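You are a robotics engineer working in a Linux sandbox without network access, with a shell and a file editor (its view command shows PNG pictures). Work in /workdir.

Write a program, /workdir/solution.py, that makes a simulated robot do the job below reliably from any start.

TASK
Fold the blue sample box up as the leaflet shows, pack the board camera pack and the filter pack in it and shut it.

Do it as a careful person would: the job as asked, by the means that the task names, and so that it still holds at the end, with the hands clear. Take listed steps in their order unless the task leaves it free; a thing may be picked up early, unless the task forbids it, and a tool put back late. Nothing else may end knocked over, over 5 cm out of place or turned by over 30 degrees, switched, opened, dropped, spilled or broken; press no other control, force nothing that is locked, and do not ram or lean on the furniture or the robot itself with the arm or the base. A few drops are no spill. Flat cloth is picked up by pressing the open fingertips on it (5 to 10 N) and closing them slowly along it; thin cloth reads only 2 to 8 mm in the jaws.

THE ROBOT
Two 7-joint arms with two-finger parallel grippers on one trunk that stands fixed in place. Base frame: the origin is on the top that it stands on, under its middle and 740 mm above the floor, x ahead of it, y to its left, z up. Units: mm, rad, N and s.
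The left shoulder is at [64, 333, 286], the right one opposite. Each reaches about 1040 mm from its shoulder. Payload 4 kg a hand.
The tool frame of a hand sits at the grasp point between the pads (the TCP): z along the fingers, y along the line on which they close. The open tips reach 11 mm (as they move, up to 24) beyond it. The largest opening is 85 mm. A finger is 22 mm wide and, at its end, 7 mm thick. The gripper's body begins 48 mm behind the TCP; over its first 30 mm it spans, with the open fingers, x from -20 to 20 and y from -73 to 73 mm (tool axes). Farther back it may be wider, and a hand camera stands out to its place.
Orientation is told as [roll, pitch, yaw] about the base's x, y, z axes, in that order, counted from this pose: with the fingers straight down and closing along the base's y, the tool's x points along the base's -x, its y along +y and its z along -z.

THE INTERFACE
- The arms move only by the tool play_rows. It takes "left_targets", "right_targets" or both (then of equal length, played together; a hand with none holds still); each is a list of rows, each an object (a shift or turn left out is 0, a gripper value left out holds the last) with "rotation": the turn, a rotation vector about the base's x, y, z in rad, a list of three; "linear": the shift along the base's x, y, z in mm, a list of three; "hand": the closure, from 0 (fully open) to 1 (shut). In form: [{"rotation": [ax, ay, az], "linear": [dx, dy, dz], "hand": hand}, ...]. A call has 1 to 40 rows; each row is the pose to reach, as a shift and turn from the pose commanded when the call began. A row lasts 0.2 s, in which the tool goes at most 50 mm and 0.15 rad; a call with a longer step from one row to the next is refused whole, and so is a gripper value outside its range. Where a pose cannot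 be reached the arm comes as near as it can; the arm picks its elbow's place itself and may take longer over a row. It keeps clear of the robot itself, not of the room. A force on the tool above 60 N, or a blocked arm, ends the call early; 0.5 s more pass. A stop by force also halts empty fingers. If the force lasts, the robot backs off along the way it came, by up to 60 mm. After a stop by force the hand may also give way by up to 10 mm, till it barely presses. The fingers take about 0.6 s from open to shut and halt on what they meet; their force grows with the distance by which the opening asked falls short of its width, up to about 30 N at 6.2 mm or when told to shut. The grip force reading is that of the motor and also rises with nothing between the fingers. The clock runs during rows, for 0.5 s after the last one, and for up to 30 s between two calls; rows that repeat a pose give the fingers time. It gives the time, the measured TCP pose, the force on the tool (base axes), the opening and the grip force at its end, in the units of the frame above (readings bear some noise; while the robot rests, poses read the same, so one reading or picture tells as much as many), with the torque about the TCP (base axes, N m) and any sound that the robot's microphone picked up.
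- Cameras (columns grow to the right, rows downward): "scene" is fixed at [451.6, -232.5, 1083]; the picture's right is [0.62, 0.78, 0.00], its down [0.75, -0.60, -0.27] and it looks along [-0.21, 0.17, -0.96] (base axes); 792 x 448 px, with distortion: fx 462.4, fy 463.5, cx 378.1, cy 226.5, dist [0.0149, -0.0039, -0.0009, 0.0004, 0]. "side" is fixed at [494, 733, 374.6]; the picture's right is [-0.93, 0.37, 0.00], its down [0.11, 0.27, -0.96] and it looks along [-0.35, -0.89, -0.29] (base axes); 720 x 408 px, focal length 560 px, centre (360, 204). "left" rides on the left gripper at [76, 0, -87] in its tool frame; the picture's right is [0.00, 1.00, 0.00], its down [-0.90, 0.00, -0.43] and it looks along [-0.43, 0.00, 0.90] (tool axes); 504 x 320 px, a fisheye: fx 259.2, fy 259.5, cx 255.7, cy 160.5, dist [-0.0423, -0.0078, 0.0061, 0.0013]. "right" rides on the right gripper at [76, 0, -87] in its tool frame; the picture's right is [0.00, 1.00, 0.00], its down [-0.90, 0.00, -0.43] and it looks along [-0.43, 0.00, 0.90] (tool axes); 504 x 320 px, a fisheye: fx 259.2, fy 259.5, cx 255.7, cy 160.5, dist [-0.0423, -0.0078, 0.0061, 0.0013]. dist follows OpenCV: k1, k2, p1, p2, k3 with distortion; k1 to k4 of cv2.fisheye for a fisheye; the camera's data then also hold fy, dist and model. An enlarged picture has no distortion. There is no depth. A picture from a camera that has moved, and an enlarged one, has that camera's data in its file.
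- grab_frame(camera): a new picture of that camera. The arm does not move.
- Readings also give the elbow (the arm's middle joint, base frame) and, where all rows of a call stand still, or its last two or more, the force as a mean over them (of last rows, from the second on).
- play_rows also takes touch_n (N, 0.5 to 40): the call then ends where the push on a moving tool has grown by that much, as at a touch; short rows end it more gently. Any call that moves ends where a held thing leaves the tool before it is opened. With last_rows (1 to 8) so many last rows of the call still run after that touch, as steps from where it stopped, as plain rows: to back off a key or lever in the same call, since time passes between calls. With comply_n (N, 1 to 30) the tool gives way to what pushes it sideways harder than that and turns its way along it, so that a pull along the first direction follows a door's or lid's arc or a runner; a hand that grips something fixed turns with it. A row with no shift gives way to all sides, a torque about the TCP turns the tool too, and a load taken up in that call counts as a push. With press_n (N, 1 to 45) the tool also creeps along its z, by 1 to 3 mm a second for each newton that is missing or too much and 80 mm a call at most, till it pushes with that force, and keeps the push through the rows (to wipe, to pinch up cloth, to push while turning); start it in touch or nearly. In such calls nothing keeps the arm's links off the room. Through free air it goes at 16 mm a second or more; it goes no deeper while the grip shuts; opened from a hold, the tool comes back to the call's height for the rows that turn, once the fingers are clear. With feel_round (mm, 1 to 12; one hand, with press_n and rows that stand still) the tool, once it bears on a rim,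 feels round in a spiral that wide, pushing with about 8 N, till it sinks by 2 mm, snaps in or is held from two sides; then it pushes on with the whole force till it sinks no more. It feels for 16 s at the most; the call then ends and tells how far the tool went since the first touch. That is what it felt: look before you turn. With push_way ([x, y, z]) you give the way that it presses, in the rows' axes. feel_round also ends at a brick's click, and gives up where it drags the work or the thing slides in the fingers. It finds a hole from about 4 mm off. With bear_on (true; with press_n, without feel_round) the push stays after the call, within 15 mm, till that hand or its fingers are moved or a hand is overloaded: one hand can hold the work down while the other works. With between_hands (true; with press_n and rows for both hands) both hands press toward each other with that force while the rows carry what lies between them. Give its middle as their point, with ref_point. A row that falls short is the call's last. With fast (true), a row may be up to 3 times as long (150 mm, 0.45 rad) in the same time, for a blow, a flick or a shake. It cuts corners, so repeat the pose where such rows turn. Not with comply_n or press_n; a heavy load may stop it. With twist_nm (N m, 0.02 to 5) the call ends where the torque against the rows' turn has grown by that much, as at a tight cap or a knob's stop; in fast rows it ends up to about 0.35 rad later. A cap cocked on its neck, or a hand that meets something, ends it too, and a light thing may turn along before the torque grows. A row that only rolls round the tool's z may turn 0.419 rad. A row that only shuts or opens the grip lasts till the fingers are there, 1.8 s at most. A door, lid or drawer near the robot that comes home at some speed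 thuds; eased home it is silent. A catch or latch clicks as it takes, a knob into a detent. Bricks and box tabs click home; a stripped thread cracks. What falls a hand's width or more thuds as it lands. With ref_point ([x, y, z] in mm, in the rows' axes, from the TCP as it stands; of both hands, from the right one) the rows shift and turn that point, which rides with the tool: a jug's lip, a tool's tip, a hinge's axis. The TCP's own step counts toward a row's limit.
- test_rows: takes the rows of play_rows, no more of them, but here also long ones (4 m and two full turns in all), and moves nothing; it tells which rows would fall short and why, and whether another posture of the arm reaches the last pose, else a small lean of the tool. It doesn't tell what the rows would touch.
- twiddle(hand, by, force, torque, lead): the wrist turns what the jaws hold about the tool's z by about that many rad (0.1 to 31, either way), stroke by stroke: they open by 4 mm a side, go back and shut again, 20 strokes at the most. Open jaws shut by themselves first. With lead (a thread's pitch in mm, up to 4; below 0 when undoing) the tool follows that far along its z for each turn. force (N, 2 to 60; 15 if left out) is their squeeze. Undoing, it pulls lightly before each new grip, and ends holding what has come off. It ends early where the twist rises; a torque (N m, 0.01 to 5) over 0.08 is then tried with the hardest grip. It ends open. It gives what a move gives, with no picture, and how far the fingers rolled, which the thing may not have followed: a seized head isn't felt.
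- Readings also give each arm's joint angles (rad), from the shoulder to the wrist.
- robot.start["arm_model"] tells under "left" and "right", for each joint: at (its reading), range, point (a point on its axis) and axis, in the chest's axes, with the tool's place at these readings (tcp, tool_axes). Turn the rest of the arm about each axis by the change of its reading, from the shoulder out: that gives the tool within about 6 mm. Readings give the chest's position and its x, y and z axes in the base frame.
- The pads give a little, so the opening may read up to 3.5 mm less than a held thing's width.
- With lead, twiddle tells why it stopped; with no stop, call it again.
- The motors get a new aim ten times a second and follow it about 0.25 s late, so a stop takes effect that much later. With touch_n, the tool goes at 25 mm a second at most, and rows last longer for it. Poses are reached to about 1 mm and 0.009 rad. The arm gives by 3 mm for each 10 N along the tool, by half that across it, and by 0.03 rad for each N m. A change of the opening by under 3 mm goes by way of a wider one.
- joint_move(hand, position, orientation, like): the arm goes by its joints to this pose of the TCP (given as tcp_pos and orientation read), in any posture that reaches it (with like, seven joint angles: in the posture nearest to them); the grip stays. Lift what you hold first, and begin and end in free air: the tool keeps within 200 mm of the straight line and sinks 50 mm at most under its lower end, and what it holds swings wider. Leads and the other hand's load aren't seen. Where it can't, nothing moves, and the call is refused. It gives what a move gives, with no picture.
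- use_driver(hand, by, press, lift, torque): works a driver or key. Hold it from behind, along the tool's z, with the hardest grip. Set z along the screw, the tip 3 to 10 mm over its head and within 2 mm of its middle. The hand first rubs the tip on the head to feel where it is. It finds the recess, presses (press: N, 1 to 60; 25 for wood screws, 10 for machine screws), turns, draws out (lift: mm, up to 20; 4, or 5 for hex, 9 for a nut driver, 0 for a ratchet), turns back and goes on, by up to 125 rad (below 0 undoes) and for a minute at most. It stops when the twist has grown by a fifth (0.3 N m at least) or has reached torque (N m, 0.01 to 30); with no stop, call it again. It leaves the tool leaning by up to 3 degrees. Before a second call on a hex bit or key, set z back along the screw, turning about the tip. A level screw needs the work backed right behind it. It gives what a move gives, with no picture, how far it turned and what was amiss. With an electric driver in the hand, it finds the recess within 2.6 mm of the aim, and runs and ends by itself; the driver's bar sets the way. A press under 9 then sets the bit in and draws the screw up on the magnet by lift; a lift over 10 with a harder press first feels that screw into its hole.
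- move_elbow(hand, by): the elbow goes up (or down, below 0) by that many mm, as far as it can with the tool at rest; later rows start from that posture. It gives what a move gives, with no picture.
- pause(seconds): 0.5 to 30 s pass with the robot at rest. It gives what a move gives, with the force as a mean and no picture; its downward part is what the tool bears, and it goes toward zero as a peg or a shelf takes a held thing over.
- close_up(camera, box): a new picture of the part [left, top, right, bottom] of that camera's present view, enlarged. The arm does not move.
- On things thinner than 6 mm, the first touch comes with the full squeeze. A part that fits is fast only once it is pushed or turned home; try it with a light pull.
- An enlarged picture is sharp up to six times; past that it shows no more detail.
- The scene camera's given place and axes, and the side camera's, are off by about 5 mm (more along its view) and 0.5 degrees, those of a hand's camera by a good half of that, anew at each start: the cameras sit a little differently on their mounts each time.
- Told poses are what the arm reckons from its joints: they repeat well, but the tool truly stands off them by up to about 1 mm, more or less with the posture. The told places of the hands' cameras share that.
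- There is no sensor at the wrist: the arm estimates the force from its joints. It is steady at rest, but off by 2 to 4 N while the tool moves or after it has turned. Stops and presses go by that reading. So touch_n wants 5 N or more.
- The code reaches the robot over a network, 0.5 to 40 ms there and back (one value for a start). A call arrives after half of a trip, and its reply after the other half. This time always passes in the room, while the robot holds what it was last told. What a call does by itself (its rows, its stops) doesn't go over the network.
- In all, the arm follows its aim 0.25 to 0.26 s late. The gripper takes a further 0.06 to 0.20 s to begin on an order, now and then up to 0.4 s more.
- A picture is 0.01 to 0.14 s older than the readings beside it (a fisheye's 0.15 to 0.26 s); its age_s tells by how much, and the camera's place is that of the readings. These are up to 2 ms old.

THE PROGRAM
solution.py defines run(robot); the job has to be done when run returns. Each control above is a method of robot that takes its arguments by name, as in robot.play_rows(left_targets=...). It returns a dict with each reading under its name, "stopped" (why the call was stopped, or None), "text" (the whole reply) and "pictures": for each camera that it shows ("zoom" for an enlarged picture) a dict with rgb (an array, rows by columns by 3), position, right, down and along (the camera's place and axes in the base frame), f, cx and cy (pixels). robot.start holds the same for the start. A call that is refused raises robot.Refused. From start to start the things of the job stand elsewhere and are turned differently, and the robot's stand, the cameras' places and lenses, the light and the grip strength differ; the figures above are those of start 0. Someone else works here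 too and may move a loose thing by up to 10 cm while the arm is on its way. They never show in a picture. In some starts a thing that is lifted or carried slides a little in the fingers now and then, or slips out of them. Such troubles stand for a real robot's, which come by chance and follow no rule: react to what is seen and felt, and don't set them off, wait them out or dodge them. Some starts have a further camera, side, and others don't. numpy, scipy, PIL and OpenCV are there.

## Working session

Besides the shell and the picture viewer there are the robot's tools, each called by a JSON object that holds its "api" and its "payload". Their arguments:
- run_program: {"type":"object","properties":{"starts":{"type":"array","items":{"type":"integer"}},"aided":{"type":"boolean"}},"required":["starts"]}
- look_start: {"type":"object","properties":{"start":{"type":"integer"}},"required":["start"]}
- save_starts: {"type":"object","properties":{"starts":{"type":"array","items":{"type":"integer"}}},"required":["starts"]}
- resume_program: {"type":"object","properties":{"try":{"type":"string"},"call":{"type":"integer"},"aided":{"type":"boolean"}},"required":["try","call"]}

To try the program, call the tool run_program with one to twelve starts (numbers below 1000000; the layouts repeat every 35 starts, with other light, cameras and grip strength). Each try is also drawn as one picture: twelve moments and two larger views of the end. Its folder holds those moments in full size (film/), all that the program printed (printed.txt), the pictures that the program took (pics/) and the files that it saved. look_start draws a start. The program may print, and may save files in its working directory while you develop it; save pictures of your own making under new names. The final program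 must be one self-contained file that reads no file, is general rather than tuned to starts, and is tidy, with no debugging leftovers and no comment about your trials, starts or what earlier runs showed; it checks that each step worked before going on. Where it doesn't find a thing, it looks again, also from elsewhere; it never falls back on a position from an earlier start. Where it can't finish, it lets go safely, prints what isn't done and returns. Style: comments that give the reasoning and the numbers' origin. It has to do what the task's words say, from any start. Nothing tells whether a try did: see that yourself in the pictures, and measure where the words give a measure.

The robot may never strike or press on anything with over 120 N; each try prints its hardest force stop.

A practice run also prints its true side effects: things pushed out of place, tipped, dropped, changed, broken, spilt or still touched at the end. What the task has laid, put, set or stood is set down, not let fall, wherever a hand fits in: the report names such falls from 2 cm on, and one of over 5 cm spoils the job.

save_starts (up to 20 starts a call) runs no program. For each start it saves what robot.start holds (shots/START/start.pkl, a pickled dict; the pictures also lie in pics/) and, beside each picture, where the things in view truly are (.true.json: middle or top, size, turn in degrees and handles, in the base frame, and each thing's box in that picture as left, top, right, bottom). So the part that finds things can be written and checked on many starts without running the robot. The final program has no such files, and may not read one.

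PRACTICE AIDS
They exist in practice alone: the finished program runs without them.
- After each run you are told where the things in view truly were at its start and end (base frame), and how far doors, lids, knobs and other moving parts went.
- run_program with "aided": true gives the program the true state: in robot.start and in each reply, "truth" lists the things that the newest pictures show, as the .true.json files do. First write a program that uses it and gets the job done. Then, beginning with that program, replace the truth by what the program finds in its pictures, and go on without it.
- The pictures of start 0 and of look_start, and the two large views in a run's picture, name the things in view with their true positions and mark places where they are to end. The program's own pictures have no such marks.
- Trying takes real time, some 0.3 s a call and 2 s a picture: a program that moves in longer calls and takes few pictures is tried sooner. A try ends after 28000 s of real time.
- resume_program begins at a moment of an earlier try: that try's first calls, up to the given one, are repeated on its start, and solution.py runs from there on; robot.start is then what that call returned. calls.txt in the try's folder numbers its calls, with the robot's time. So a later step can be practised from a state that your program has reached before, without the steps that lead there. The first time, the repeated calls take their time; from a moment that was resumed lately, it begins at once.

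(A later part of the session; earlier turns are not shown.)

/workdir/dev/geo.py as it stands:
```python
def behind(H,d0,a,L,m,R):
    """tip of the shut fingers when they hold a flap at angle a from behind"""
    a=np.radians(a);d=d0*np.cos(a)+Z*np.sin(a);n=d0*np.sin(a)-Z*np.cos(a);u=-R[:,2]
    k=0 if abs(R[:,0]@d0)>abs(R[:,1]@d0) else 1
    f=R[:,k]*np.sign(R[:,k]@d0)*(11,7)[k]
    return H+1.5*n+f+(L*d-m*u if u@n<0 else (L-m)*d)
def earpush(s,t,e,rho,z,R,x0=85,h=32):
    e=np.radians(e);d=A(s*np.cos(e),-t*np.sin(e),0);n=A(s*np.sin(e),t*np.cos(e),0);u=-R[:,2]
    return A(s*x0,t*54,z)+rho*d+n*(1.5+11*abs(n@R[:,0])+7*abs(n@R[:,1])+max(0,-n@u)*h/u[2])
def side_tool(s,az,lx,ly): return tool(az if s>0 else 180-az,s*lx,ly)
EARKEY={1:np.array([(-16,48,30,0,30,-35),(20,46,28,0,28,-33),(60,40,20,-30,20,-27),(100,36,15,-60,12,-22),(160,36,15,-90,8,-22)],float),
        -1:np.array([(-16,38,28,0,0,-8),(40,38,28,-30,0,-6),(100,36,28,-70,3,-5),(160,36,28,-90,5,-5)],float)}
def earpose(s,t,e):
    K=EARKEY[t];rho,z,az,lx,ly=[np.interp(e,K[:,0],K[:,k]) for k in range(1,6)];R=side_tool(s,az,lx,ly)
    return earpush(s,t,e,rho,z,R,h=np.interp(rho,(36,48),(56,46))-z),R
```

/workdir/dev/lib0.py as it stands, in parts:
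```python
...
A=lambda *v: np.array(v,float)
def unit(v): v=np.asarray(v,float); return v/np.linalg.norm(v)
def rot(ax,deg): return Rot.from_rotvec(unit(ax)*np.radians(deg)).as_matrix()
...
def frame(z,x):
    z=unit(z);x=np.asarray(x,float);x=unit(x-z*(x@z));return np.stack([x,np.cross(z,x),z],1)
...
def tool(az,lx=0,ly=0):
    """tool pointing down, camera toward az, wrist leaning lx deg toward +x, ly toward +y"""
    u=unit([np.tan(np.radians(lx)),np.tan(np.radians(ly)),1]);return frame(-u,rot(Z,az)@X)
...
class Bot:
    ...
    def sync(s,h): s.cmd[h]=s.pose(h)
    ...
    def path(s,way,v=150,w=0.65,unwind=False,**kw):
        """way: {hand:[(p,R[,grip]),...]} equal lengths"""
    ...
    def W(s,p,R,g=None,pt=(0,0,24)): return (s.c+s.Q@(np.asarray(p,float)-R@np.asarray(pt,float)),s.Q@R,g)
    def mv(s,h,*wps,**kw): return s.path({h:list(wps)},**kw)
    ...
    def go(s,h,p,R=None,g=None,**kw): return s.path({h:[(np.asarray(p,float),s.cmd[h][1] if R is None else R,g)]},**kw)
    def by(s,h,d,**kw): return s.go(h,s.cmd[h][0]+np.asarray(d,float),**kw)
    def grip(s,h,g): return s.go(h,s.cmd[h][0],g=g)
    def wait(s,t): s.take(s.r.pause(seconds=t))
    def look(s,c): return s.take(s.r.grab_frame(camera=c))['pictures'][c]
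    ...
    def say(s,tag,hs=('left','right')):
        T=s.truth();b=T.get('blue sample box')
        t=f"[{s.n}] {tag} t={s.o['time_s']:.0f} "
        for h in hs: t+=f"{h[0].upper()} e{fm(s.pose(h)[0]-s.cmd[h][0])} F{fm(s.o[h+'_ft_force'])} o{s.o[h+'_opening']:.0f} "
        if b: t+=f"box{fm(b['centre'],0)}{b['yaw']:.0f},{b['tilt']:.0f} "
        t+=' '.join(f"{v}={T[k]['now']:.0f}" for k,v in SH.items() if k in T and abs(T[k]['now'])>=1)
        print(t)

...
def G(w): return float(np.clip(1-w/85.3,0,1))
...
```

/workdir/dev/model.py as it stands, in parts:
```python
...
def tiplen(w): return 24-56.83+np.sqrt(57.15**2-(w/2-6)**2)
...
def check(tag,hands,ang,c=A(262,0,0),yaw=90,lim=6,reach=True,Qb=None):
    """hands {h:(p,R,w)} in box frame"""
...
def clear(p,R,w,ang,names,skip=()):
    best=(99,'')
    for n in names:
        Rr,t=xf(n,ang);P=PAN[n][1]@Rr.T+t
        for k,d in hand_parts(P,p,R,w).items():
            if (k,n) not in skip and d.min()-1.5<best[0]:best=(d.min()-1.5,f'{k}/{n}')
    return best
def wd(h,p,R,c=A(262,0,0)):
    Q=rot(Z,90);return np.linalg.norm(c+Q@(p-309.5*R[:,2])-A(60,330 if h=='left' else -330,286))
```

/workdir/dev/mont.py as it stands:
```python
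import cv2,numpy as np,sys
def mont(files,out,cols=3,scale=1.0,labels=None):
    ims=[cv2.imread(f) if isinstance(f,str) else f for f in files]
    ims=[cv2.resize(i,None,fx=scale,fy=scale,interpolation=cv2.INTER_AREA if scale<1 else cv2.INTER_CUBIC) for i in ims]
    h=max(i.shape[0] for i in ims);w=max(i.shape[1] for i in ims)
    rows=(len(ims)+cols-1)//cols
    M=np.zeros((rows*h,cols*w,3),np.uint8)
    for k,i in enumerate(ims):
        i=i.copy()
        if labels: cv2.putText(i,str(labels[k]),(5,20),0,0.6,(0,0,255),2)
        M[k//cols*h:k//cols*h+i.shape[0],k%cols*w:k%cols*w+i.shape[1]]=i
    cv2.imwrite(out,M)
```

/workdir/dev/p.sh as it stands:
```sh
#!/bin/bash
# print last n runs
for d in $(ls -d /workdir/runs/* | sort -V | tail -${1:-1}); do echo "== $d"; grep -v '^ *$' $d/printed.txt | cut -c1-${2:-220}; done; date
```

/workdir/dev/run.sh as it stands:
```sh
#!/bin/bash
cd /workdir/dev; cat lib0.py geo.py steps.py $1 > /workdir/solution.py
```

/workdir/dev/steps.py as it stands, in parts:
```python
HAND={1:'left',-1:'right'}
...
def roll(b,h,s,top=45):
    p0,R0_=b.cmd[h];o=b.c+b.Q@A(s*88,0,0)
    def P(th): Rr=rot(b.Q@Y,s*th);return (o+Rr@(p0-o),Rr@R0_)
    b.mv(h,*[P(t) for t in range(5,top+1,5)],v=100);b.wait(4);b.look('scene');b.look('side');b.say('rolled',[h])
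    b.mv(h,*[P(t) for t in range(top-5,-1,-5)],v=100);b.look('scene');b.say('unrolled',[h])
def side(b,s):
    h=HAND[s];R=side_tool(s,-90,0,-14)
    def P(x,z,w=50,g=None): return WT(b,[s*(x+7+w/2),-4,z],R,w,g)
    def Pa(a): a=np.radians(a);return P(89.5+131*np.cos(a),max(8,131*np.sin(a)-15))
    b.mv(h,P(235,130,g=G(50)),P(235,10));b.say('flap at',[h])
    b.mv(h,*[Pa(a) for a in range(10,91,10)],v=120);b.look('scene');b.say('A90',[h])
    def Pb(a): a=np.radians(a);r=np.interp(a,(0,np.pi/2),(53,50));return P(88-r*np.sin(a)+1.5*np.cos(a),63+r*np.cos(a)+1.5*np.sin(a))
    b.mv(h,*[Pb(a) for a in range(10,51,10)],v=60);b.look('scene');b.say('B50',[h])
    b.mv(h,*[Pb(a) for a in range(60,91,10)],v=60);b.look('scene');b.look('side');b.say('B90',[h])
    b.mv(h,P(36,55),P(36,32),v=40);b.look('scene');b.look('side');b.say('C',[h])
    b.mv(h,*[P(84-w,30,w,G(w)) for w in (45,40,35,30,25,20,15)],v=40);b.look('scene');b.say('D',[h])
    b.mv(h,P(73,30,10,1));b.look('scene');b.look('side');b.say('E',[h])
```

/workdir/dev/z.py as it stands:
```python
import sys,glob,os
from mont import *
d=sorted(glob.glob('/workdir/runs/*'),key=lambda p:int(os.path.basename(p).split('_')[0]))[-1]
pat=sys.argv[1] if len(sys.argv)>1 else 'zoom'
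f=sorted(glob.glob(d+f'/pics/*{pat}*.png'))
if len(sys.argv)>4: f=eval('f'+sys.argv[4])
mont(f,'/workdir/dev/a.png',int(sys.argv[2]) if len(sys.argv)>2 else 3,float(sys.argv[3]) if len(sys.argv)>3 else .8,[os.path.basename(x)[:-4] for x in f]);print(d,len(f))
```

```bash
cd /workdir/dev; ./p.sh 1 400
```

```text
== /workdir/runs/028_start32
   >> heard: click, click
[82.4 -0.5 67.2]
[3] touch t=525 L e(0.0 0.0 0.0) F(-0.8 0.2 0.7) o0 box(262 0 2)90,0 F=90 B=84 rfe=90 lfe=87 lbe=83 ro=90 rt=81 ri=98
{'stopped': None, 'text': "time_s: 526.3\nleft_tcp_pos: [268.3, 82.2, 90.2]\nleft_orientation: [0.002, -0.241, 3.14]\nleft_ft_force: [-1.1, 0.7, 3.5]\nleft_mean force: [-1.06, 0.74, 4.28]\nleft_ft_torque: [-0.04, 0.02, 0.15]\nleft_opening: 0.0\nleft_finger_force: 19.1\nleft_joint angles: [0.466, 0.536, -0.342, 2.049, 0.005, 0.754, -0.78]\nleft_elbow: [252.8, 239.1, 649.2]\nright_tcp_pos: [316.6, -
[5] down t=526 L e(0.0 0.0 0.0) F(-1.1 0.7 3.5) o0 box(262 0 2)90,0 F=90 B=84 rfe=90 lfe=87 lbe=83 ro=90 rt=81 ri=98
t_elbow: [293.0, -291.0, 634.0]
left joints allow a turn about the tool's z of: [5.236, -3.665]
chest position: [0.1, 0.2, 285.7]
chest axes: [[1.0, 0.0, 0.0001], [0.0, 1.0, 0.0], [-0.0001, 0.0, 1.0]]
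[7] down t=528 L e(0.0 0.0 0.0) F(-2.8 0.3 12.2) o0 box(262 0 2)90,0 F=90 B=84 rfe=90 lfe=87 lbe=83 ro=90 rt=81 ri=98
t_elbow: [293.0, -291.0, 634.0]
left joints allow a turn about the tool's z of: [5.236, -3.665]
chest position: [0.1, 0.2, 285.7]
chest axes: [[1.0, 0.0, 0.0002], [0.0, 1.0, 0.0], [-0.0002, 0.0, 1.0]]
[9] down t=529 L e(0.0 0.0 0.0) F(-2.0 1.1 16.8) o0 box(262 0 2)90,0 F=90 B=84 rfe=90 lfe=87 lbe=83 ro=90 rt=84 ri=96
[11] up t=529 L e(-0.8 1.1 -6.4) F(0.1 1.4 -1.8) o0 box(262 0 2)90,0 F=90 B=84 rfe=90 lfe=87 lbe=83 ro=90 rt=83 ri=96
[12] later t=535 L e(-0.9 0.9 -6.8) F(-0.1 1.2 -1.0) o0 box(262 0 2)90,0 F=90 B=84 rfe=90 lfe=87 lbe=83 ro=90 rt=83 ri=96
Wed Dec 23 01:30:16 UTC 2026
```

```bash
cd /workdir/dev
cat > t3.py <<'E'
from model import *
import itertools
exec(open('geo.py').read())
def T(tip,R,w): return (np.asarray(tip,float)-R@A(0,0,tiplen(w)),R,w)
tray=dict(F=90,B=86,rfe=90,lfe=90,rbe=90,lbe=90,ro=90,rt=90,ri=90,lo=90,lt=90,li=90)
def wingtip(w,rho,s,R,B=86):
    Rb=rot(X,B-90);w=np.radians(w);d=Rb@A(np.cos(w),-np.sin(w),0);n=Rb@A(np.sin(w),np.cos(w),0)
    return A(77,54,1.5)+Rb@A(0,0,61+s)+rho*d+n*(1.5+11*abs(n@R[:,0])+7*abs(n@R[:,1]))
H=T([-85,-30,33],side_tool(-1,-90,0,-20),9)
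for w in (-5,30,60,90,120,155):
    res=[]
    for az,lx,ly in itertools.product((0,-30,-60,-90),(0,10,20,30),(-30,-20,-10,0,8,15)):
        R=tool(az,lx,ly);h=T(wingtip(w,32,36,R),R,0);d=wd('left',h[0],R)
        if d<272: continue
        c=clear(*h,{**tray,'rw':w},['rw','L','T','ro','rt','B'],skip=[('finger','rw')]);f=clear(*h,{**tray,'rw':w},['rw'])
        res.append((round(min(c[0],12)+3*min(f[0],0),1),c[1],az,lx,ly,round(d)))
    res.sort(key=lambda r:-r[0]);print(w,res[:7])
E
python3 t3.py | sed 's/np.float64//g'
```

```text
-5 [((-17.7), 'link/rw', 0, 20, -30, 326), ((-18.4), 'link/rw', 0, 10, -30, 356), ((-18.7), 'link/rw', 0, 10, -10, 283), ((-18.7), 'link/rw', 0, 30, -30, 296), ((-20.9), 'cam/T', 0, 0, -10, 322), ((-21.7), 'link/rw', -30, 20, -30, 324), ((-22.4), 'link/rw', -60, 30, -30, 293)]
30 [((-16.9), 'link/rw', -30, 10, -10, 297), ((-17.0), 'link/rw', -30, 20, -20, 301), ((-17.5), 'link/rw', -30, 30, -30, 314), ((-19.4), 'link/rw', 0, 20, -20, 297), ((-19.6), 'cam/T', -30, 0, -10, 335), ((-20.7), 'link/rw', -30, 10, -20, 333), ((-21.6), 'link/rw', -60, 20, -30, 340)]
60 [((1.7), 'link/rw', 0, 30, -20, 285), ((1.5), 'link/rw', 0, 30, -30, 328), ((1.0), 'link/rw', -30, 30, -20, 286), ((0.4), 'link/rw', -90, 30, -20, 285), ((-0.8), 'link/rw', -90, 30, -30, 328), ((-5.3), 'link/rw', -60, 30, -20, 288), ((-7.3), 'link/rw', -30, 30, -30, 329)]
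90 [((10.5), 'link/rw', -30, 30, -20, 299), ((10.4), 'link/rw', 0, 30, -20, 300), ((9.8), 'link/rw', -30, 30, -30, 343), ((9.1), 'link/rw', 0, 30, -30, 343), ((7.5), 'link/rw', -60, 30, -20, 300), ((7.4), 'link/rw', -90, 30, -30, 343), ((7.2), 'link/rw', -90, 30, -20, 300)]
120 [(12, 'link/rw', 0, 20, -30, 380), (12, 'link/rw', 0, 30, -30, 350), (12, 'link/rw', 0, 30, -20, 306), (12, 'link/rw', -30, 20, -30, 380), (12, 'link/rw', -30, 30, -30, 349), (12, 'link/rw', -30, 30, -20, 306), (12, 'link/rw', -60, 20, -30, 380)]
155 [(12, 'link/rw', 0, 20, -30, 379), (12, 'link/rw', -30, 10, -30, 413), (12, 'finger/L', -30, 20, -30, 380), (12, 'finger/L', -30, 30, -30, 347), (12, 'finger/L', -90, 10, -30, 413), (12, 'finger/L', -90, 20, -30, 380), (12, 'finger/L', -90, 30, -30, 347)]
```

```bash
cd /workdir/dev; cat >> geo.py <<'E'
WINGKEY=np.array([(-12,42,54,0,12,0),(20,42,54,0,14,-3),(50,40,50,0,24,-12),(90,33,36,0,28,-22),(120,31,32,-20,20,-28),(170,31,32,-30,12,-28)],float)
def wingpose(s,w,B=86):
    rho,z,az,lx,ly=[np.interp(w,WINGKEY[:,0],WINGKEY[:,k]) for k in range(1,6)];R=side_tool(s,az,lx,ly)
    Rb=rot(X,B-90);w=np.radians(w);d=Rb@A(s*np.cos(w),-np.sin(w),0);n=Rb@A(s*np.sin(w),np.cos(w),0)
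    return A(s*77,54,1.5)+Rb@A(0,0,61+z)+rho*d+n*(1.5+11*abs(n@R[:,0])+7*abs(n@R[:,1])),R
def lidpt(eps,T,a,r,B=86):
    """point a before the tuck hinge on the lid's top face, point r down the tuck's outer face, the hinge"""
    H=A(0,54,1.5)+rot(X,B-90)@A(0,0,61);e=np.radians(eps);d=A(0,-np.cos(e),np.sin(e));n=A(0,np.sin(e),np.cos(e));K=H+104.5*d
    Rt=rot(X,T);return K-a*d+1.5*n,K+Rt@(r*d+1.5*n),K
def straddle(eps,T,a,x=0):
    pa,pb,K=lidpt(eps,T,a,a);m=(pa+pb)/2;R=frame(m-K,-X*np.sign(x or 1)*-1);return m+x*X,R,np.linalg.norm(pa-pb)
E
cat > t3.py <<'E'
from model import *
exec(open('geo.py').read())
def T(tip,R,w): return (np.asarray(tip,float)-R@A(0,0,tiplen(w)),R,w)
tray=dict(F=90,B=86,rfe=90,lfe=90,rbe=90,lbe=90,ro=90,rt=90,ri=90,lo=90,lt=90,li=90)
import model
def chk(tag,hands,ang,**k):
    import io,contextlib,re
    f=io.StringIO()
    with contextlib.redirect_stdout(f): check(tag,hands,ang,**k)
    print(re.sub(r' (finger|link)/[lr](o|t|i|fe)=-?\d+| q5-7 \S+ \S+|el\(.*?\)','',f.getvalue().strip()))
if __name__=='__main__':
  H=T([-85,-30,33],side_tool(-1,-90,0,-20),9)
  for w in (-12,10,30,50,70,90,120,160):
    chk(w,{'left':T(*wingpose(1,w),0),'right':H},{**tray,'rw':w,'lw':90},c=A(275,-40,0))
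  H=T([85,-30,33],side_tool(1,-90,0,-20),9);ang={**tray,'rw':90,'lw':90}
  K=lidpt(94,0,0,0)[2]
  for t in (0,30,60,90,100):
    Rt=rot(X,t-4);chk(f'T{t}',{'right':T(K+A(-45,0,0)+Rt@A(0,0,24),Rt@tool(180),3),'left':H},{**ang,'T':t},c=A(275,0,0))
  H=T([91,-30,63],tool(0,14,-15),0)
  for eps,t in((90,55),(80,70),(65,95),(50,115),(35,117),(24,112)):
    p,R,w=straddle(eps,t,30,-20);chk(f'S{eps} w{w:.0f} lean{np.degrees(np.arccos(-R[2,2])):.0f}',{'right':T(p,R,w),'left':H},{**ang,'T':t,'L':180-86-eps},c=A(275,0,0))
E
python3 t3.py
```

```text
-12 L wd276 xmax256 -2.3)  finger/rw=-2 link/rw=6 | R wd418 xmax474 -0.3)  finger/F=-0 link/F=1 | HH=157
10 L wd282 xmax275 -2.0)  finger/rw=-2 | R wd418 xmax474 -0.3)  finger/F=-0 link/F=1 | HH=155
30 L wd288 xmax302 -1.8)  finger/rw=0 | R wd418 xmax474 -0.3)  finger/F=-0 link/F=1 | HH=156
50 L wd297 xmax349 -1.3)  finger/rw=0 | R wd418 xmax474 -0.3)  finger/F=-0 link/F=1 | HH=149
70 L wd319 xmax385 -1.3)  finger/rw=0 link/rw=5 | R wd418 xmax474 -0.3)  finger/F=-0 link/F=1 | HH=135
90 L wd341 xmax415 -1.4)  finger/rw=0 | R wd418 xmax474 -0.3)  finger/F=-0 link/F=1 | HH=122
120 L wd400 xmax454 -1.4)  finger/rw=0 | R wd418 xmax474 -0.3)  finger/F=-0 link/F=1 | HH=89
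160 L wd424 xmax449 -1.5)  finger/rw=0 | R wd418 xmax474 -0.3)  finger/F=-0 link/F=1 | HH=62
T0 R wd391 xmax264 -2.7)  finger/T=-0 | L wd439 xmax474 -0.5)  finger/F=-0 link/F=1 | HH=116
T30 R wd465 xmax423 -2.2)  finger/T=-0 | L wd439 xmax474 -0.5)  finger/F=-0 link/F=1 | HH=65
T60 R wd535 xmax564 -2.0)  finger/T=-0 | L wd439 xmax474 -0.5)  finger/F=-0 link/F=1 | HH=14
T90 R wd589 xmax610 -2.3)  finger/T=-0 | L wd439 xmax474 -0.5)  finger/F=-0 link/F=1 | HH=13
T100 R wd601 xmax610 -2.4)  finger/T=-0 | L wd439 xmax474 -0.5)  finger/F=-0 link/F=1 | HH=7
S90 w55 lean63 R wd335 xmax243 1.8)  finger/L=0 finger/T=0 mast=-19 | L wd377 xmax441 -1.7)  | HH=93
S80 w51 lean45 R wd330 xmax269 2.2)  finger/L=0 finger/T=-0 mast=-19 | L wd377 xmax441 -1.7)  | HH=76
S65 w43 lean18 R wd368 xmax304 3.0)  finger/L=0 finger/T=-0 | L wd377 xmax441 -1.7)  | HH=56
S50 w35 lean8 R wd438 xmax372 -2.3)  finger/L=0 finger/T=0 | L wd377 xmax441 -1.7)  | HH=9
S35 w34 lean24 R wd493 xmax481 -2.1)  finger/L=0 finger/T=-0 | L wd377 xmax441 -1.7)  link/L=5 finger/rw=2 link/rw=5 | HH=-0
S24 w36 lean32 R wd525 xmax534 -2.0)  finger/L=0 finger/T=-0 | L wd377 xmax441 -1.7)  link/L=1 finger/rw=2 link/rw=4 | HH=-2
```

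```bash
cd /workdir/dev; python3 - <<'E'
s=open('steps.py').read()
s=s[:s.index("    b.mv(h,P(36,55),P(36,32)")]
s=s.replace(";b.look('scene');b.say('A90',[h])","").replace(";b.look('scene');b.say('B50',[h])","").replace("b.look('scene');b.look('side');b.say('B90'","b.look('scene');b.say('B90'").replace("b.look('scene');b.look('side');b.say('rolled'","b.say('rolled'")
s+='''    b.mv(h,P(36,55),P(36,32),v=40)
    b.mv(h,*[P(84-w,30,w,G(w)) for w in (45,40,35,30,25,20,15)],v=40);b.look('scene');b.say('D',[h])
    b.mv(h,*[P(72.5,30,11,G(11))]*3);b.look('scene');b.say('E11',[h])
    b.mv(h,*[P(72.5,30,11,G(8))]*3);b.look('scene');b.say('E8',[h])
    b.grip(h,G(24));b.mv(h,W2(b,[s*83,0,80],R));b.mv(h,W2(b,[s*83,0,72],R,1));b.look('scene');b.say('free',[h])
    b.by(h,[0,0,-10],touch_n=5,v=15);b.say('touch',[h]);b.by(h,[0,0,-6],v=15);b.look('scene');b.say('seat',[h]);b.by(h,[0,0,30])
def W2(b,*a): return b.W(*a)
def hold_side(b,s,y=-8):
    h=HAND[s];R=side_tool(s,-90,0,-14);p=A(s*84.75,y,33)
    b.mv(h,b.W(p-55*R[:,2],R,G(35)),b.W(p,R));b.grip(h,1);b.say('hold',[h])
def let_go(b,h,d=80): b.grip(h,G(35));p,R=b.cmd[h];b.go(h,p-d*R[:,2])
def carry(b,h,c,yaw=90):
    p,R=b.cmd[h];Q=rot(Z,yaw);D=Q@b.Q.T;c=A(*c,0);b.go(h,c+D@(p-b.c),D@R,v=100);b.c,b.Q=c,Q
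def pin(b,s,n=20):
    h=HAND[s];R=side_tool(s,0,21,-6);p=A(s*92.5,-25,63.5)
    b.mv(h,b.W(p+A(s*30,0,60),R,1),b.W(p+A(0,0,8),R));b.by(h,[0,0,-18],touch_n=5)
    b.path({h:[b.cmd[h]]*7},press_n=n,bear_on=True,push_way=[float(x) for x in b.Q@unit([-s*.19,0,-1])]);b.say('pin',[h])
def wing(b,s,peak=158):
    h=HAND[s];P=lambda e,g=None:b.W(*wingpose(s,e),g);p,R=wingpose(s,-12)
    b.mv(h,b.W(p+A(s*60,-70,30),R,1),b.W(p+A(s*45,12,0),R),b.W(p+A(0,10,0),R));b.say('wing at',[h])
    b.mv(h,*[P(e) for e in range(-12,49,10)],v=80);b.look('scene');b.say('wing48',[h])
    b.mv(h,*[P(e) for e in np.linspace(58,peak,10)],v=80);b.wait(6);b.look('scene');b.say('wingpeak',[h])
    b.mv(h,*[P(e) for e in np.linspace(peak-15,70,6)],v=120);p,R=b.cmd[h];b.go(h,p-60*R[:,2]);b.look('scene');b.say('wing rest',[])
def tuck(b,h='right',x=-40):
    def P(eps,t,r=24,g=None): Rt=rot(X,t+90-eps);return b.W(lidpt(eps,0,0,0)[2]+x*X+Rt@A(0,0,r),Rt@tool(180),g)
    b.mv(h,b.W([-170,0,260],tool(180),G(60)),P(94,0,85),P(94,0));b.grip(h,1);b.say('tuck held',[h])
    b.mv(h,*[P(94,t) for t in range(10,101,10)]);b.wait(5);b.look('scene');b.look('side');b.say('tuck peak',[h])
    b.mv(h,*[P(e,e+2) for e in range(88,39,-8)],v=80);b.wait(3);b.look('scene');b.look('side');b.say('lid fwd',[h])
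    b.mv(h,P(52,54));b.grip(h,G(30));b.mv(h,P(52,54,80));b.look('scene');b.look('side');b.say('tuck free',[h])
'''
open('steps.py','w').write(s)
E
cat > e18.py <<'E'
def run(robot):
    b=Bot(robot);W=b.W
    hold_side(b,1);let_go(b,'right');b.mv('right',W([-300,-40,300],tool(-90,0,-14)))
    roll(b,'left',-1);side(b,-1)
    hold_side(b,-1);let_go(b,'left');carry(b,'right',(275,-40));let_go(b,'right',50);pin(b,-1)
    wing(b,1);b.by('right',[0,0,40]);b.sync('right');hold_side(b,-1,-25);carry(b,'right',(275,40));let_go(b,'right',50)
    pin(b,1);wing(b,-1);b.look('side');tuck(b)
    print(' '*3000)
E
./run.sh e18.py
```

```text
(no output)
```

{"api": "resume_program", "payload": {"try": "028_start32", "call": 248, "aided": true}}

```text
start 32: the program ran to its end; ended at 596 s after 43 calls; force stops 1, the hardest at 60 N; side effects: sample box right dust is still touched; sample box left roll is still touched; picture: runs/029_start32/film.png
truly, at the start (base frame, mm): blue sample box middle [251.0, -30.0, 2.0], turned 104.0 degrees; board camera pack middle [208.0, -333.0, 10.0], turned -120.0 degrees; blue sample box inside top [247.0, -31.0, 3.0], turned 104.0 degrees; filter pack middle [81.0, 159.0, 9.0], turned 98.0 degrees; blue sample box front wall middle [333.0, -10.0, 2.0], turned to 0.0 degrees (shut 90.0, open 0.0); blue sample box right front ear middle [307.0, 95.0, 2.0], turned to -0.0 degrees (shut 90.0, open 0.0); blue sample box left front ear middle [357.0, -116.0, 2.0], turned to -0.0 degrees (shut 90.0, open 0.0)
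truly, at the end (base frame, mm): blue sample box middle [266.0, -60.0, 2.0], turned 100.0 degrees; board camera pack middle [208.0, -333.0, 10.0], turned -120.0 degrees; blue sample box inside top [262.0, -61.0, 4.0], turned 100.0 degrees; filter pack middle [81.0, 159.0, 9.0], turned 98.0 degrees; blue sample box right lid wing middle [230.0, 13.0, 114.0], turned to 85.4 degrees (shut 90.0, open 0.0); blue sample box left wall top middle [280.0, -144.0, 63.0], turned to 81.5 degrees (shut 90.0, open 0.0); blue sample box right wall top middle [252.0, 23.0, 64.0], turned to 93.6 degrees (shut 90.0, open 0.0); blue sample box left front ear middle [310.0, -139.0, 31.0], turned to 89.8 degrees (shut 90.0, open 0.0); blue sample box left inner wall middle [279.0, -140.0, 34.0], turned to 97.7 degrees (shut 90.0, open 0.0); blue sample box left outer wall middle [281.0, -147.0, 32.0], turned to 90.3 degrees (shut 90.0, open 0.0); blue sample box left lid wing middle [238.0, -167.0, 115.0], turned to 0.5 degrees (shut 90.0, open 0.0); blue sample box left back ear middle [251.0, -149.0, 30.0], turned to 89.8 degrees (shut 90.0, open 0.0); blue sample box right outer wall middle [251.0, 27.0, 34.0], turned to 89.6 degrees (shut 90.0, open 0.0); blue sample box right inner wall middle [253.0, 20.0, 34.0], turned to 85.7 degrees (shut 90.0, open 0.0); blue sample box lid middle [221.0, -69.0, 115.0], turned to 6.5 degrees (shut 90.0, open 0.0); blue sample box front wall middle [320.0, -51.0, 33.0], turned to 89.6 degrees (shut 90.0, open 0.0)
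truly, parts that move: blue sample box front wall turns from 90 (shut) to 0 (open) degrees: 0 at the start, 0 to 89.7 on the way, 89.6 at the end; blue sample box right front ear turns from 90 (shut) to 0 (open) degrees: -0 at the start, -0 to 90 on the way, 89.5 at the end; blue sample box left front ear turns from 90 (shut) to 0 (open) degrees: -0 at the start, -0 to 90 on the way, 89.8 at the end; blue sample box right wall top turns from 90 (shut) to 0 (open) degrees: 72.2 at the start, 72.2 to 93.6 on the way, 93.6 at the end; blue sample box right lid wing turns from 90 (shut) to 0 (open) degrees: 0.9 at the start, 0.9 to 85.4 on the way, 85.4 at the end; blue sample box right inner wall turns from 90 (shut) to 0 (open) degrees: 106.8 at the start, 85.7 to 106.8 on the way, 85.7 at the end; blue sample box right outer wall turns from 90 (shut) to 0 (open) degrees: 89.8 at the start, 89.5 to 90.4 on the way, 89.6 at the end; blue sample box left back ear turns from 90 (shut) to 0 (open) degrees: 83 at the start, 82.6 to 90.1 on the way, 89.8 at the end
```

```bash
cd /workdir/dev; ./p.sh 1 200;python3 z.py side 2 1.0 "[1:]"
```

```text
== /workdir/runs/029_start32
[2] hold t=537 L e(0.3 0.3 -0.1) F(0.5 1.9 -0.4) o10 box(262 0 2)90,0 F=90 B=84 rfe=90 lfe=87 lbe=83 ro=90 rt=84 ri=96
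   >> left hand out of reach, approached as far as the arm can: row 9 (row 9: the arm would meet the other arm; short by 15.0 mm and 0.087 rad)
[7] rolled t=549 L e(0.3 0.8 -0.2) F(0.6 -0.2 -1.1) o10 box(263 -23 59)90,39 F=90 B=84 rfe=90 lfe=87 lbe=83 ro=90 rt=84 ri=96 lo=38
[9] unrolled t=552 L e(0.4 1.0 0.1) F(0.2 -1.2 4.2) o10 box(262 1 2)90,0 F=90 B=84 rfe=90 lfe=87 lbe=83 ro=90 rt=83 ri=97 lo=16
[10] flap at t=554 R e(-0.4 0.0 -0.0) F(-0.3 -1.1 1.5) o50 box(262 1 2)90,0 F=90 B=84 rfe=90 lfe=87 ro=90 rt=83 ri=97 lo=16 lt=1 li=1
[14] B90 t=559 R e(0.3 0.3 -0.1) F(-0.9 0.0 2.3) o50 box(262 1 2)90,0 F=90 rfe=90 lfe=90 lbe=90 ro=90 rt=83 ri=97 lo=90 lt=82 li=12 lw=1
[17] D t=563 R e(-0.3 1.0 0.4) F(-2.0 2.8 1.3) o18 box(262 0 2)90,0 F=90 rfe=90 lfe=89 lbe=89 ro=90 rt=83 ri=97 lo=89 lt=83 li=84 lw=1
   >> stopped in row 3 (right hand): the held thing left the tool; the commanded pose is now the measured one
[19] E11 t=565 R e(0.0 0.0 0.0) F(-0.4 2.0 0.4) o11 box(262 1 2)90,0 F=90 rfe=90 lfe=90 lbe=90 ro=90 rt=83 ri=97 lo=90 lt=75 li=104 lw=1
[21] E8 t=567 R e(-0.3 -0.1 -0.5) F(0.2 2.2 0.5) o10 box(262 1 2)90,0 F=90 rfe=90 lfe=90 lbe=90 ro=90 rt=83 ri=97 lo=90 lt=76 li=105 lw=1
[25] free t=570 R e(-0.5 -0.5 -0.3) F(-1.7 0.1 1.5) o0 box(262 1 2)90,0 F=90 rfe=90 lfe=90 lbe=90 ro=90 rt=83 ri=97 lo=90 lt=76 li=104 lw=1
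   >> heard: click, click
[26] touch t=571 R e(0.0 0.0 0.0) F(-0.4 0.3 1.2) o0 box(262 1 2)90,0 F=90 rfe=90 lfe=90 lbe=89 ro=90 rt=83 ri=97 lo=90 lt=81 li=99 lw=1
[28] seat t=572 R e(0.0 0.4 5.3) F(-1.6 -0.5 15.4) o0 box(262 1 2)90,0 F=90 rfe=90 lfe=90 lbe=90 ro=90 rt=83 ri=97 lo=90 lt=81 li=98 lw=1
[31] hold t=575 R e(-0.0 -0.7 -0.2) F(2.0 0.8 -0.1) o10 box(262 1 2)90,0 F=90 rfe=90 lfe=90 lbe=90 ro=90 rt=83 ri=97 lo=90 lt=81 li=99 lw=1
[39] pin t=587 R e(0.0 0.0 0.0) F(-1.1 -3.2 18.7) o0 box(275 -40 2)90,0 F=90 rfe=90 lfe=90 lbe=90 ro=90 rt=82 ri=97 lo=90 lt=81 li=98 lw=1
[40] wing at t=592 L e(-0.5 0.8 -0.2) F(0.3 2.1 -1.2) o0 box(275 -40 2)90,0 F=90 B=84 lfe=90 lbe=90 rt=82 lo=90 lt=81 li=98 lw=1
[42] wing48 t=594 L e(-0.1 0.9 1.0) F(-0.4 2.8 -1.3) o0 box(281 -37 2)86,0 F=90 lfe=90 lbe=90 ro=90 rt=82 ri=97 lo=90 lt=81 li=98 L=8 rw=9 lw=1
   >> stopped in row 12 (right hand): the force on the tool passed its limit at 60 N (the readings are from after the stop); the commanded pose is now the measured one
[43] FORCE t=596 L e(0.0 0.0 0.0) F(0.9 2.1 -2.4) o0 R e(3.9 -8.3 3.5) F(-0.7 0.1 5.3) o0 box(266 -60 2)100,1 rfe=90 lfe=90 lbe=90 ro=90 rt=94 ri=86 lo=90 lt=82 li=98 L=6 rw=85
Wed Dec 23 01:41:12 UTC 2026Traceback (most recent call last):
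  File "/workdir/dev/z.py", line 7, in <module>
    mont(f,'/workdir/dev/a.png',int(sys.argv[2]) if len(sys.argv)>2 else 3,float(sys.argv[3]) if len(sys.argv)>3 else .8,[os.path.basename(x)[:-4] for x in f]);print(d,len(f))
    ~~~~^^^^^^^^^^^^^^^^^^^^^^^^^^^^^^^^^^^^^^^^^^^^^^^^^^^^^^^^^^^^^^^^^^^^^^^^^^^^^^^^^^^^^^^^^^^^^^^^^^^^^^^^^^^^^^^^^^^^^^^^^^^^^^^^^^^^^^^^^^^^^^^^^^^^^^^
  File "/workdir/dev/mont.py", line 5, in mont
    h=max(i.shape[0] for i in ims);w=max(i.shape[1] for i in ims)
ValueError: max() iterable argument is empty
```

```bash
cd /workdir/dev; ls ../runs/029_start32/film ../runs/029_start32/pics | tr '\n' ' '; python3 - <<'E'
from mont import *
import glob
f=sorted(glob.glob('/workdir/runs/029_start32/film/*'))
print(cv2.imread(f[0]).shape)
mont(f[-4:],'a.png',2,.9,[x[-14:] for x in f[-4:]])
E
```

```text
../runs/029_start32/film: 00_523s.png 01_552s.png 02_552s.png 03_559s.png 04_563s.png 05_565s.png 06_565s.png 07_567s.png 08_570s.png 09_572s.png 10_594s.png 11_596s.png  ../runs/029_start32/pics: 306_scene.json 306_scene.png 311_scene.json 311_scene.png 314_scene.json 314_scene.png 316_scene.json 316_scene.png 318_scene.json 318_scene.png 322_scene.json 322_scene.png 325_scene.json 325_scene.png 339_scene.json 339_scene.png (400, 640, 3)
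```

View /workdir/dev/a.png

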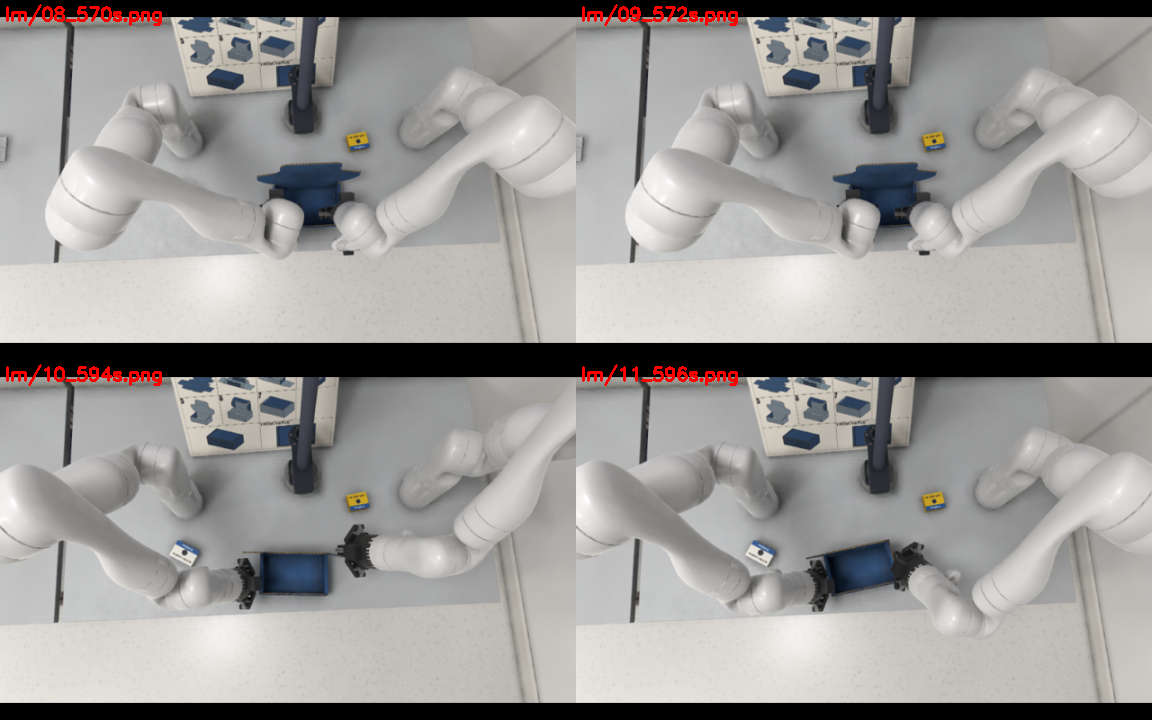

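```bash
cd /workdir/dev
python3 - <<'E'
s=open('geo.py').read()
s=s.replace("def wingpose(s,w,B=86):\n","def wingpose(s,w):\n    B=np.interp(w,(70,110),(91,83))\n")
s=s.replace("(-12,42,54,0,12,0),(20,42,54,0,14,-3),(50,40,50,0,24,-12),(90,33,36,0,28,-22),(120,31,32,-20,20,-28),(170,31,32,-30,12,-28)","(20,44,54,0,14,-3),(50,42,50,0,24,-12),(90,38,40,0,28,-22),(120,34,34,-20,20,-28),(170,34,34,-30,12,-28)")
open('geo.py','w').write(s)
s=open('steps.py').read()
i=s.index("def wing(b");j=s.index("def tuck(b")
s=s[:i]+'''def wing(b,s,peak=158):
    h=HAND[s]
    def Gp(w,up=0,g=None): Rw=rot(Z,-s*w);return b.W(A(s*77,56,118+up)+Rw@A(s*38,0,0),Rw@side_tool(s,0,0,0),g)
    b.mv(h,Gp(0,120,G(45)),Gp(0));b.grip(h,1);b.say('wing held',[h])
    b.mv(h,*[Gp(w) for w in range(10,101,10)]);b.wait(1);b.look('scene');b.say('wing turned',[h])
    b.mv(h,*[Gp(w) for w in range(90,49,-10)]);b.grip(h,G(25));b.mv(h,Gp(50,60));b.look('scene');b.say('wing free',[h])
    P=lambda e,g=None:b.W(*wingpose(s,e),g);p,R=wingpose(s,20)
    b.mv(h,b.W(p+A(s*15,0,60),R,1),b.W(p,R));b.say('wing at',[h])
    b.mv(h,*[P(e) for e in range(30,101,10)],v=80);b.look('scene');b.say('wing100',[h])
    b.mv(h,*[P(e) for e in np.linspace(110,peak,6)],v=60);b.wait(6);b.look('scene');b.say('wingpeak',[h])
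    b.mv(h,*[P(e) for e in np.linspace(peak-15,70,6)],v=120);p,R=b.cmd[h];b.go(h,p-60*R[:,2]);b.look('scene');b.say('wing rest',[])
'''+s[j:]
s=s.replace("def hold_side(b,s,y=-8):\n    h=HAND[s];R=side_tool(s,-90,0,-14)","def hold_side(b,s,y=-8,ly=-14):\n    h=HAND[s];R=side_tool(s,-90,0,ly)")
s=s.replace("b.mv(h,b.W(p-55*R[:,2],R,G(35)),b.W(p,R))","b.mv(h,b.W(p-55*R[:,2],R,G(30)),b.W(p,R))")
open('steps.py','w').write(s)
E
cat > e19.py <<'E'
def run(robot):
    b=Bot(robot);W=b.W
    let_go(b,'left');carry(b,'right',(275,-40))
    wing(b,1);b.mv('left',W([130,-60,130],tool(-90,0,-20)));hold_side(b,1,-25,-20);let_go(b,'right');carry(b,'left',(275,40))
    wing(b,-1);b.look('side');tuck(b,x=-50)
    print(' '*3000)
E
./run.sh e19.py
```

```text
(no output)
```

{"api": "resume_program", "payload": {"try": "029_start32", "call": 279, "aided": true}}

```text
start 32: the program ran to its end; ended at 675 s after 61 calls; force stops 0; side effects: sample box flap is still touched; sample box right side is still touched; sample box right inner is still touched; picture: runs/030_start32/film.png
truly, at the start (base frame, mm): blue sample box middle [251.0, -30.0, 2.0], turned 104.0 degrees; board camera pack middle [208.0, -333.0, 10.0], turned -120.0 degrees; blue sample box inside top [247.0, -31.0, 3.0], turned 104.0 degrees; filter pack middle [81.0, 159.0, 9.0], turned 98.0 degrees; blue sample box front wall middle [333.0, -10.0, 2.0], turned to 0.0 degrees (shut 90.0, open 0.0); blue sample box right front ear middle [307.0, 95.0, 2.0], turned to -0.0 degrees (shut 90.0, open 0.0); blue sample box left front ear middle [357.0, -116.0, 2.0], turned to -0.0 degrees (shut 90.0, open 0.0)
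truly, at the end (base frame, mm): blue sample box middle [277.0, 39.0, 2.0], turned 91.0 degrees; board camera pack middle [208.0, -333.0, 10.0], turned -120.0 degrees; blue sample box inside top [273.0, 39.0, 4.0], turned 91.0 degrees; filter pack middle [81.0, 159.0, 9.0], turned 98.0 degrees; blue sample box right wall top middle [275.0, 124.0, 64.0], turned to 82.1 degrees (shut 90.0, open 0.0); blue sample box right inner wall middle [276.0, 121.0, 35.0], turned to 98.3 degrees (shut 90.0, open 0.0); blue sample box right outer wall middle [276.0, 127.0, 33.0], turned to 89.6 degrees (shut 90.0, open 0.0); blue sample box tuck flap middle [286.0, 38.0, 160.0], turned to 72.6 degrees (shut 90.0, open 0.0); blue sample box right lid wing middle [261.0, 114.0, 105.0], turned to 91.4 degrees (shut 90.0, open 0.0); blue sample box left lid wing middle [263.0, -38.0, 104.0], turned to 92.0 degrees (shut 90.0, open 0.0); blue sample box front wall middle [331.0, 39.0, 33.0], turned to 89.6 degrees (shut 90.0, open 0.0); blue sample box lid middle [241.0, 38.0, 112.0], turned to 20.9 degrees (shut 90.0, open 0.0); blue sample box left wall top middle [278.0, -47.0, 63.0], turned to 80.8 degrees (shut 90.0, open 0.0); blue sample box back wall middle [223.0, 38.0, 33.0], turned to 89.7 degrees (shut 90.0, open 0.0); blue sample box left front ear middle [309.0, -46.0, 31.0], turned to 89.5 degrees (shut 90.0, open 0.0); blue sample box left inner wall middle [278.0, -43.0, 34.0], turned to 98.5 degrees (shut 90.0, open 0.0)
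truly, parts that move: blue sample box front wall turns from 90 (shut) to 0 (open) degrees: 0 at the start, 0 to 89.7 on the way, 89.6 at the end; blue sample box right front ear turns from 90 (shut) to 0 (open) degrees: -0 at the start, -0 to 89.9 on the way, 89.5 at the end; blue sample box left front ear turns from 90 (shut) to 0 (open) degrees: -0 at the start, -0 to 90 on the way, 89.5 at the end; blue sample box right wall top turns from 90 (shut) to 0 (open) degrees: 83.4 at the start, 82.1 to 83.9 on the way, 82.1 at the end; blue sample box right lid wing turns from 90 (shut) to 0 (open) degrees: 0.9 at the start, -0.1 to 156.7 on the way, 91.4 at the end; blue sample box right inner wall turns from 90 (shut) to 0 (open) degrees: 95.8 at the start, 95.8 to 98.3 on the way, 98.3 at the end; blue sample box right outer wall turns from 90 (shut) to 0 (open) degrees: 89.6 at the start, 89.6 to 90.4 on the way, 89.6 at the end; blue sample box left back ear turns from 90 (shut) to 0 (open) degrees: 83 at the start, 82.6 to 90.1 on the way, 89.5 at the end
```

```bash
cd /workdir/dev; ./p.sh 1 200 | sed -E 's/ (F=9.|F=89|[lr][fb]e=(90|89)|[lr]o=(90|89))//g';python3 z.py side 2 1.0 "[-4:]"
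```

```text
== /workdir/runs/030_start32
[5] wing held t=584 L e(-0.5 0.9 -0.2) F(0.1 -0.3 -1.8) o3 box(276 -40 2)90,0 B=85 rt=82 lt=81 li=99 L=5 lw=1
[8] wing turned t=590 L e(-0.3 0.5 0.0) F(-1.3 1.0 -0.2) o3 box(276 -40 2)89,0 rt=82 ri=97 lt=81 li=99 L=5 rw=99 lw=1
[12] wing free t=594 L e(-0.6 0.3 0.1) F(0.5 0.0 -2.9) o25 box(275 -40 2)90,0 B=85 rt=82 lt=81 li=99 L=1 rw=50 lw=1
[13] wing at t=597 L e(-0.1 0.6 0.1) F(1.8 1.4 -0.4) o0 box(275 -40 2)90,0 B=85 rt=82 ri=97 lt=81 li=99 rw=50 lw=1
[15] wing100 t=599 L e(-0.1 0.6 -0.6) F(3.3 3.5 -1.7) o0 box(274 -40 2)90,0 rt=82 ri=97 lt=81 li=99 rw=98 lw=1
[18] wingpeak t=608 L e(0.1 0.7 -0.2) F(3.3 2.9 -1.1) o0 box(274 -40 2)91,0 rt=82 ri=97 lt=81 li=99 L=-2 rw=156 lw=1
[21] wing rest t=610 box(275 -40 2)90,0 B=85 rt=82 lt=81 li=99 L=-1 rw=92 lw=1
[24] hold t=616 L e(-0.5 0.5 -0.5) F(-0.2 0.4 -1.3) o10 box(275 -40 2)90,0 rt=82 ri=98 lt=81 li=99 rw=92
[29] wing held t=625 R e(-0.6 -0.8 -0.2) F(0.8 -0.5 -0.5) o3 box(276 40 2)90,0 B=86 rt=82 ri=98 lt=81 L=4 rw=91
[32] wing turned t=631 R e(-0.3 -1.0 0.0) F(0.3 -2.6 0.8) o3 box(276 40 2)90,0 rt=82 ri=98 lt=81 li=98 L=4 rw=91 lw=99
[36] wing free t=635 R e(-0.0 -0.7 0.3) F(0.9 -0.4 -1.3) o25 box(275 40 2)90,0 B=86 rt=82 ri=98 lt=81 li=98 L=1 rw=91 lw=50
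[37] wing at t=638 R e(0.4 -0.8 -0.5) F(3.0 0.1 -1.4) o0 box(275 40 2)90,0 B=86 rt=82 ri=98 lt=81 li=98 rw=91 lw=50
[39] wing100 t=640 R e(-0.1 -1.0 0.2) F(2.6 -2.4 -0.1) o0 box(274 40 2)90,0 rt=82 ri=98 lt=81 li=98 rw=91 lw=98
[42] wingpeak t=649 R e(-0.0 -1.3 -0.3) F(4.0 -0.9 -1.6) o0 box(274 40 2)89,0 rt=82 ri=98 lt=81 li=98 L=-3 rw=91 lw=156
[45] wing rest t=652 box(274 40 2)90,0 B=86 rt=82 ri=98 lt=81 li=98 L=-1 rw=91 lw=92
[48] tuck held t=656 R e(-0.2 -0.2 -0.2) F(2.7 -1.4 -1.3) o3 box(275 40 2)90,0 B=86 rt=82 ri=98 lt=81 li=98 rw=91 lw=92
[52] tuck peak t=666 R e(0.4 -0.8 0.1) F(4.3 -0.2 1.9) o3 box(274 40 2)90,0 B=86 rt=82 ri=98 lt=81 li=98 rw=91 lw=92 T=99
   >> right hand out of reach, approached as far as the arm can: row 5 (row 5: joint 6 at its end (1 is at the shoulder); short by 17.0 mm and 0.0 rad)
[56] lid fwd t=672 R e(0.2 0.0 0.0) F(-2.6 -2.7 8.4) o3 box(278 39 2)91,0 B=90 rt=82 ri=98 lt=81 li=98 L=19 rw=91 lw=92 T=74
   >> right hand out of reach, approached as far as the arm can: row 1 (row 1: joint 6 at its end (1 is at the shoulder); short by 25.0 mm and 0.017 rad)
   >> right hand out of reach, approached as far as the arm can: row 1 (row 1: joint 6 at its end (1 is at the shoulder); short by 24.0 mm and 0.0 rad)
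[61] tuck free t=675 R e(0.0 0.0 0.0) F(2.3 -0.4 0.1) o30 box(277 39 2)91,0 B=90 rt=82 ri=98 lt=81 L=21 rw=91 lw=92 T=73
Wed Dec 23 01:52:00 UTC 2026
/workdir/runs/030_start32 4
```

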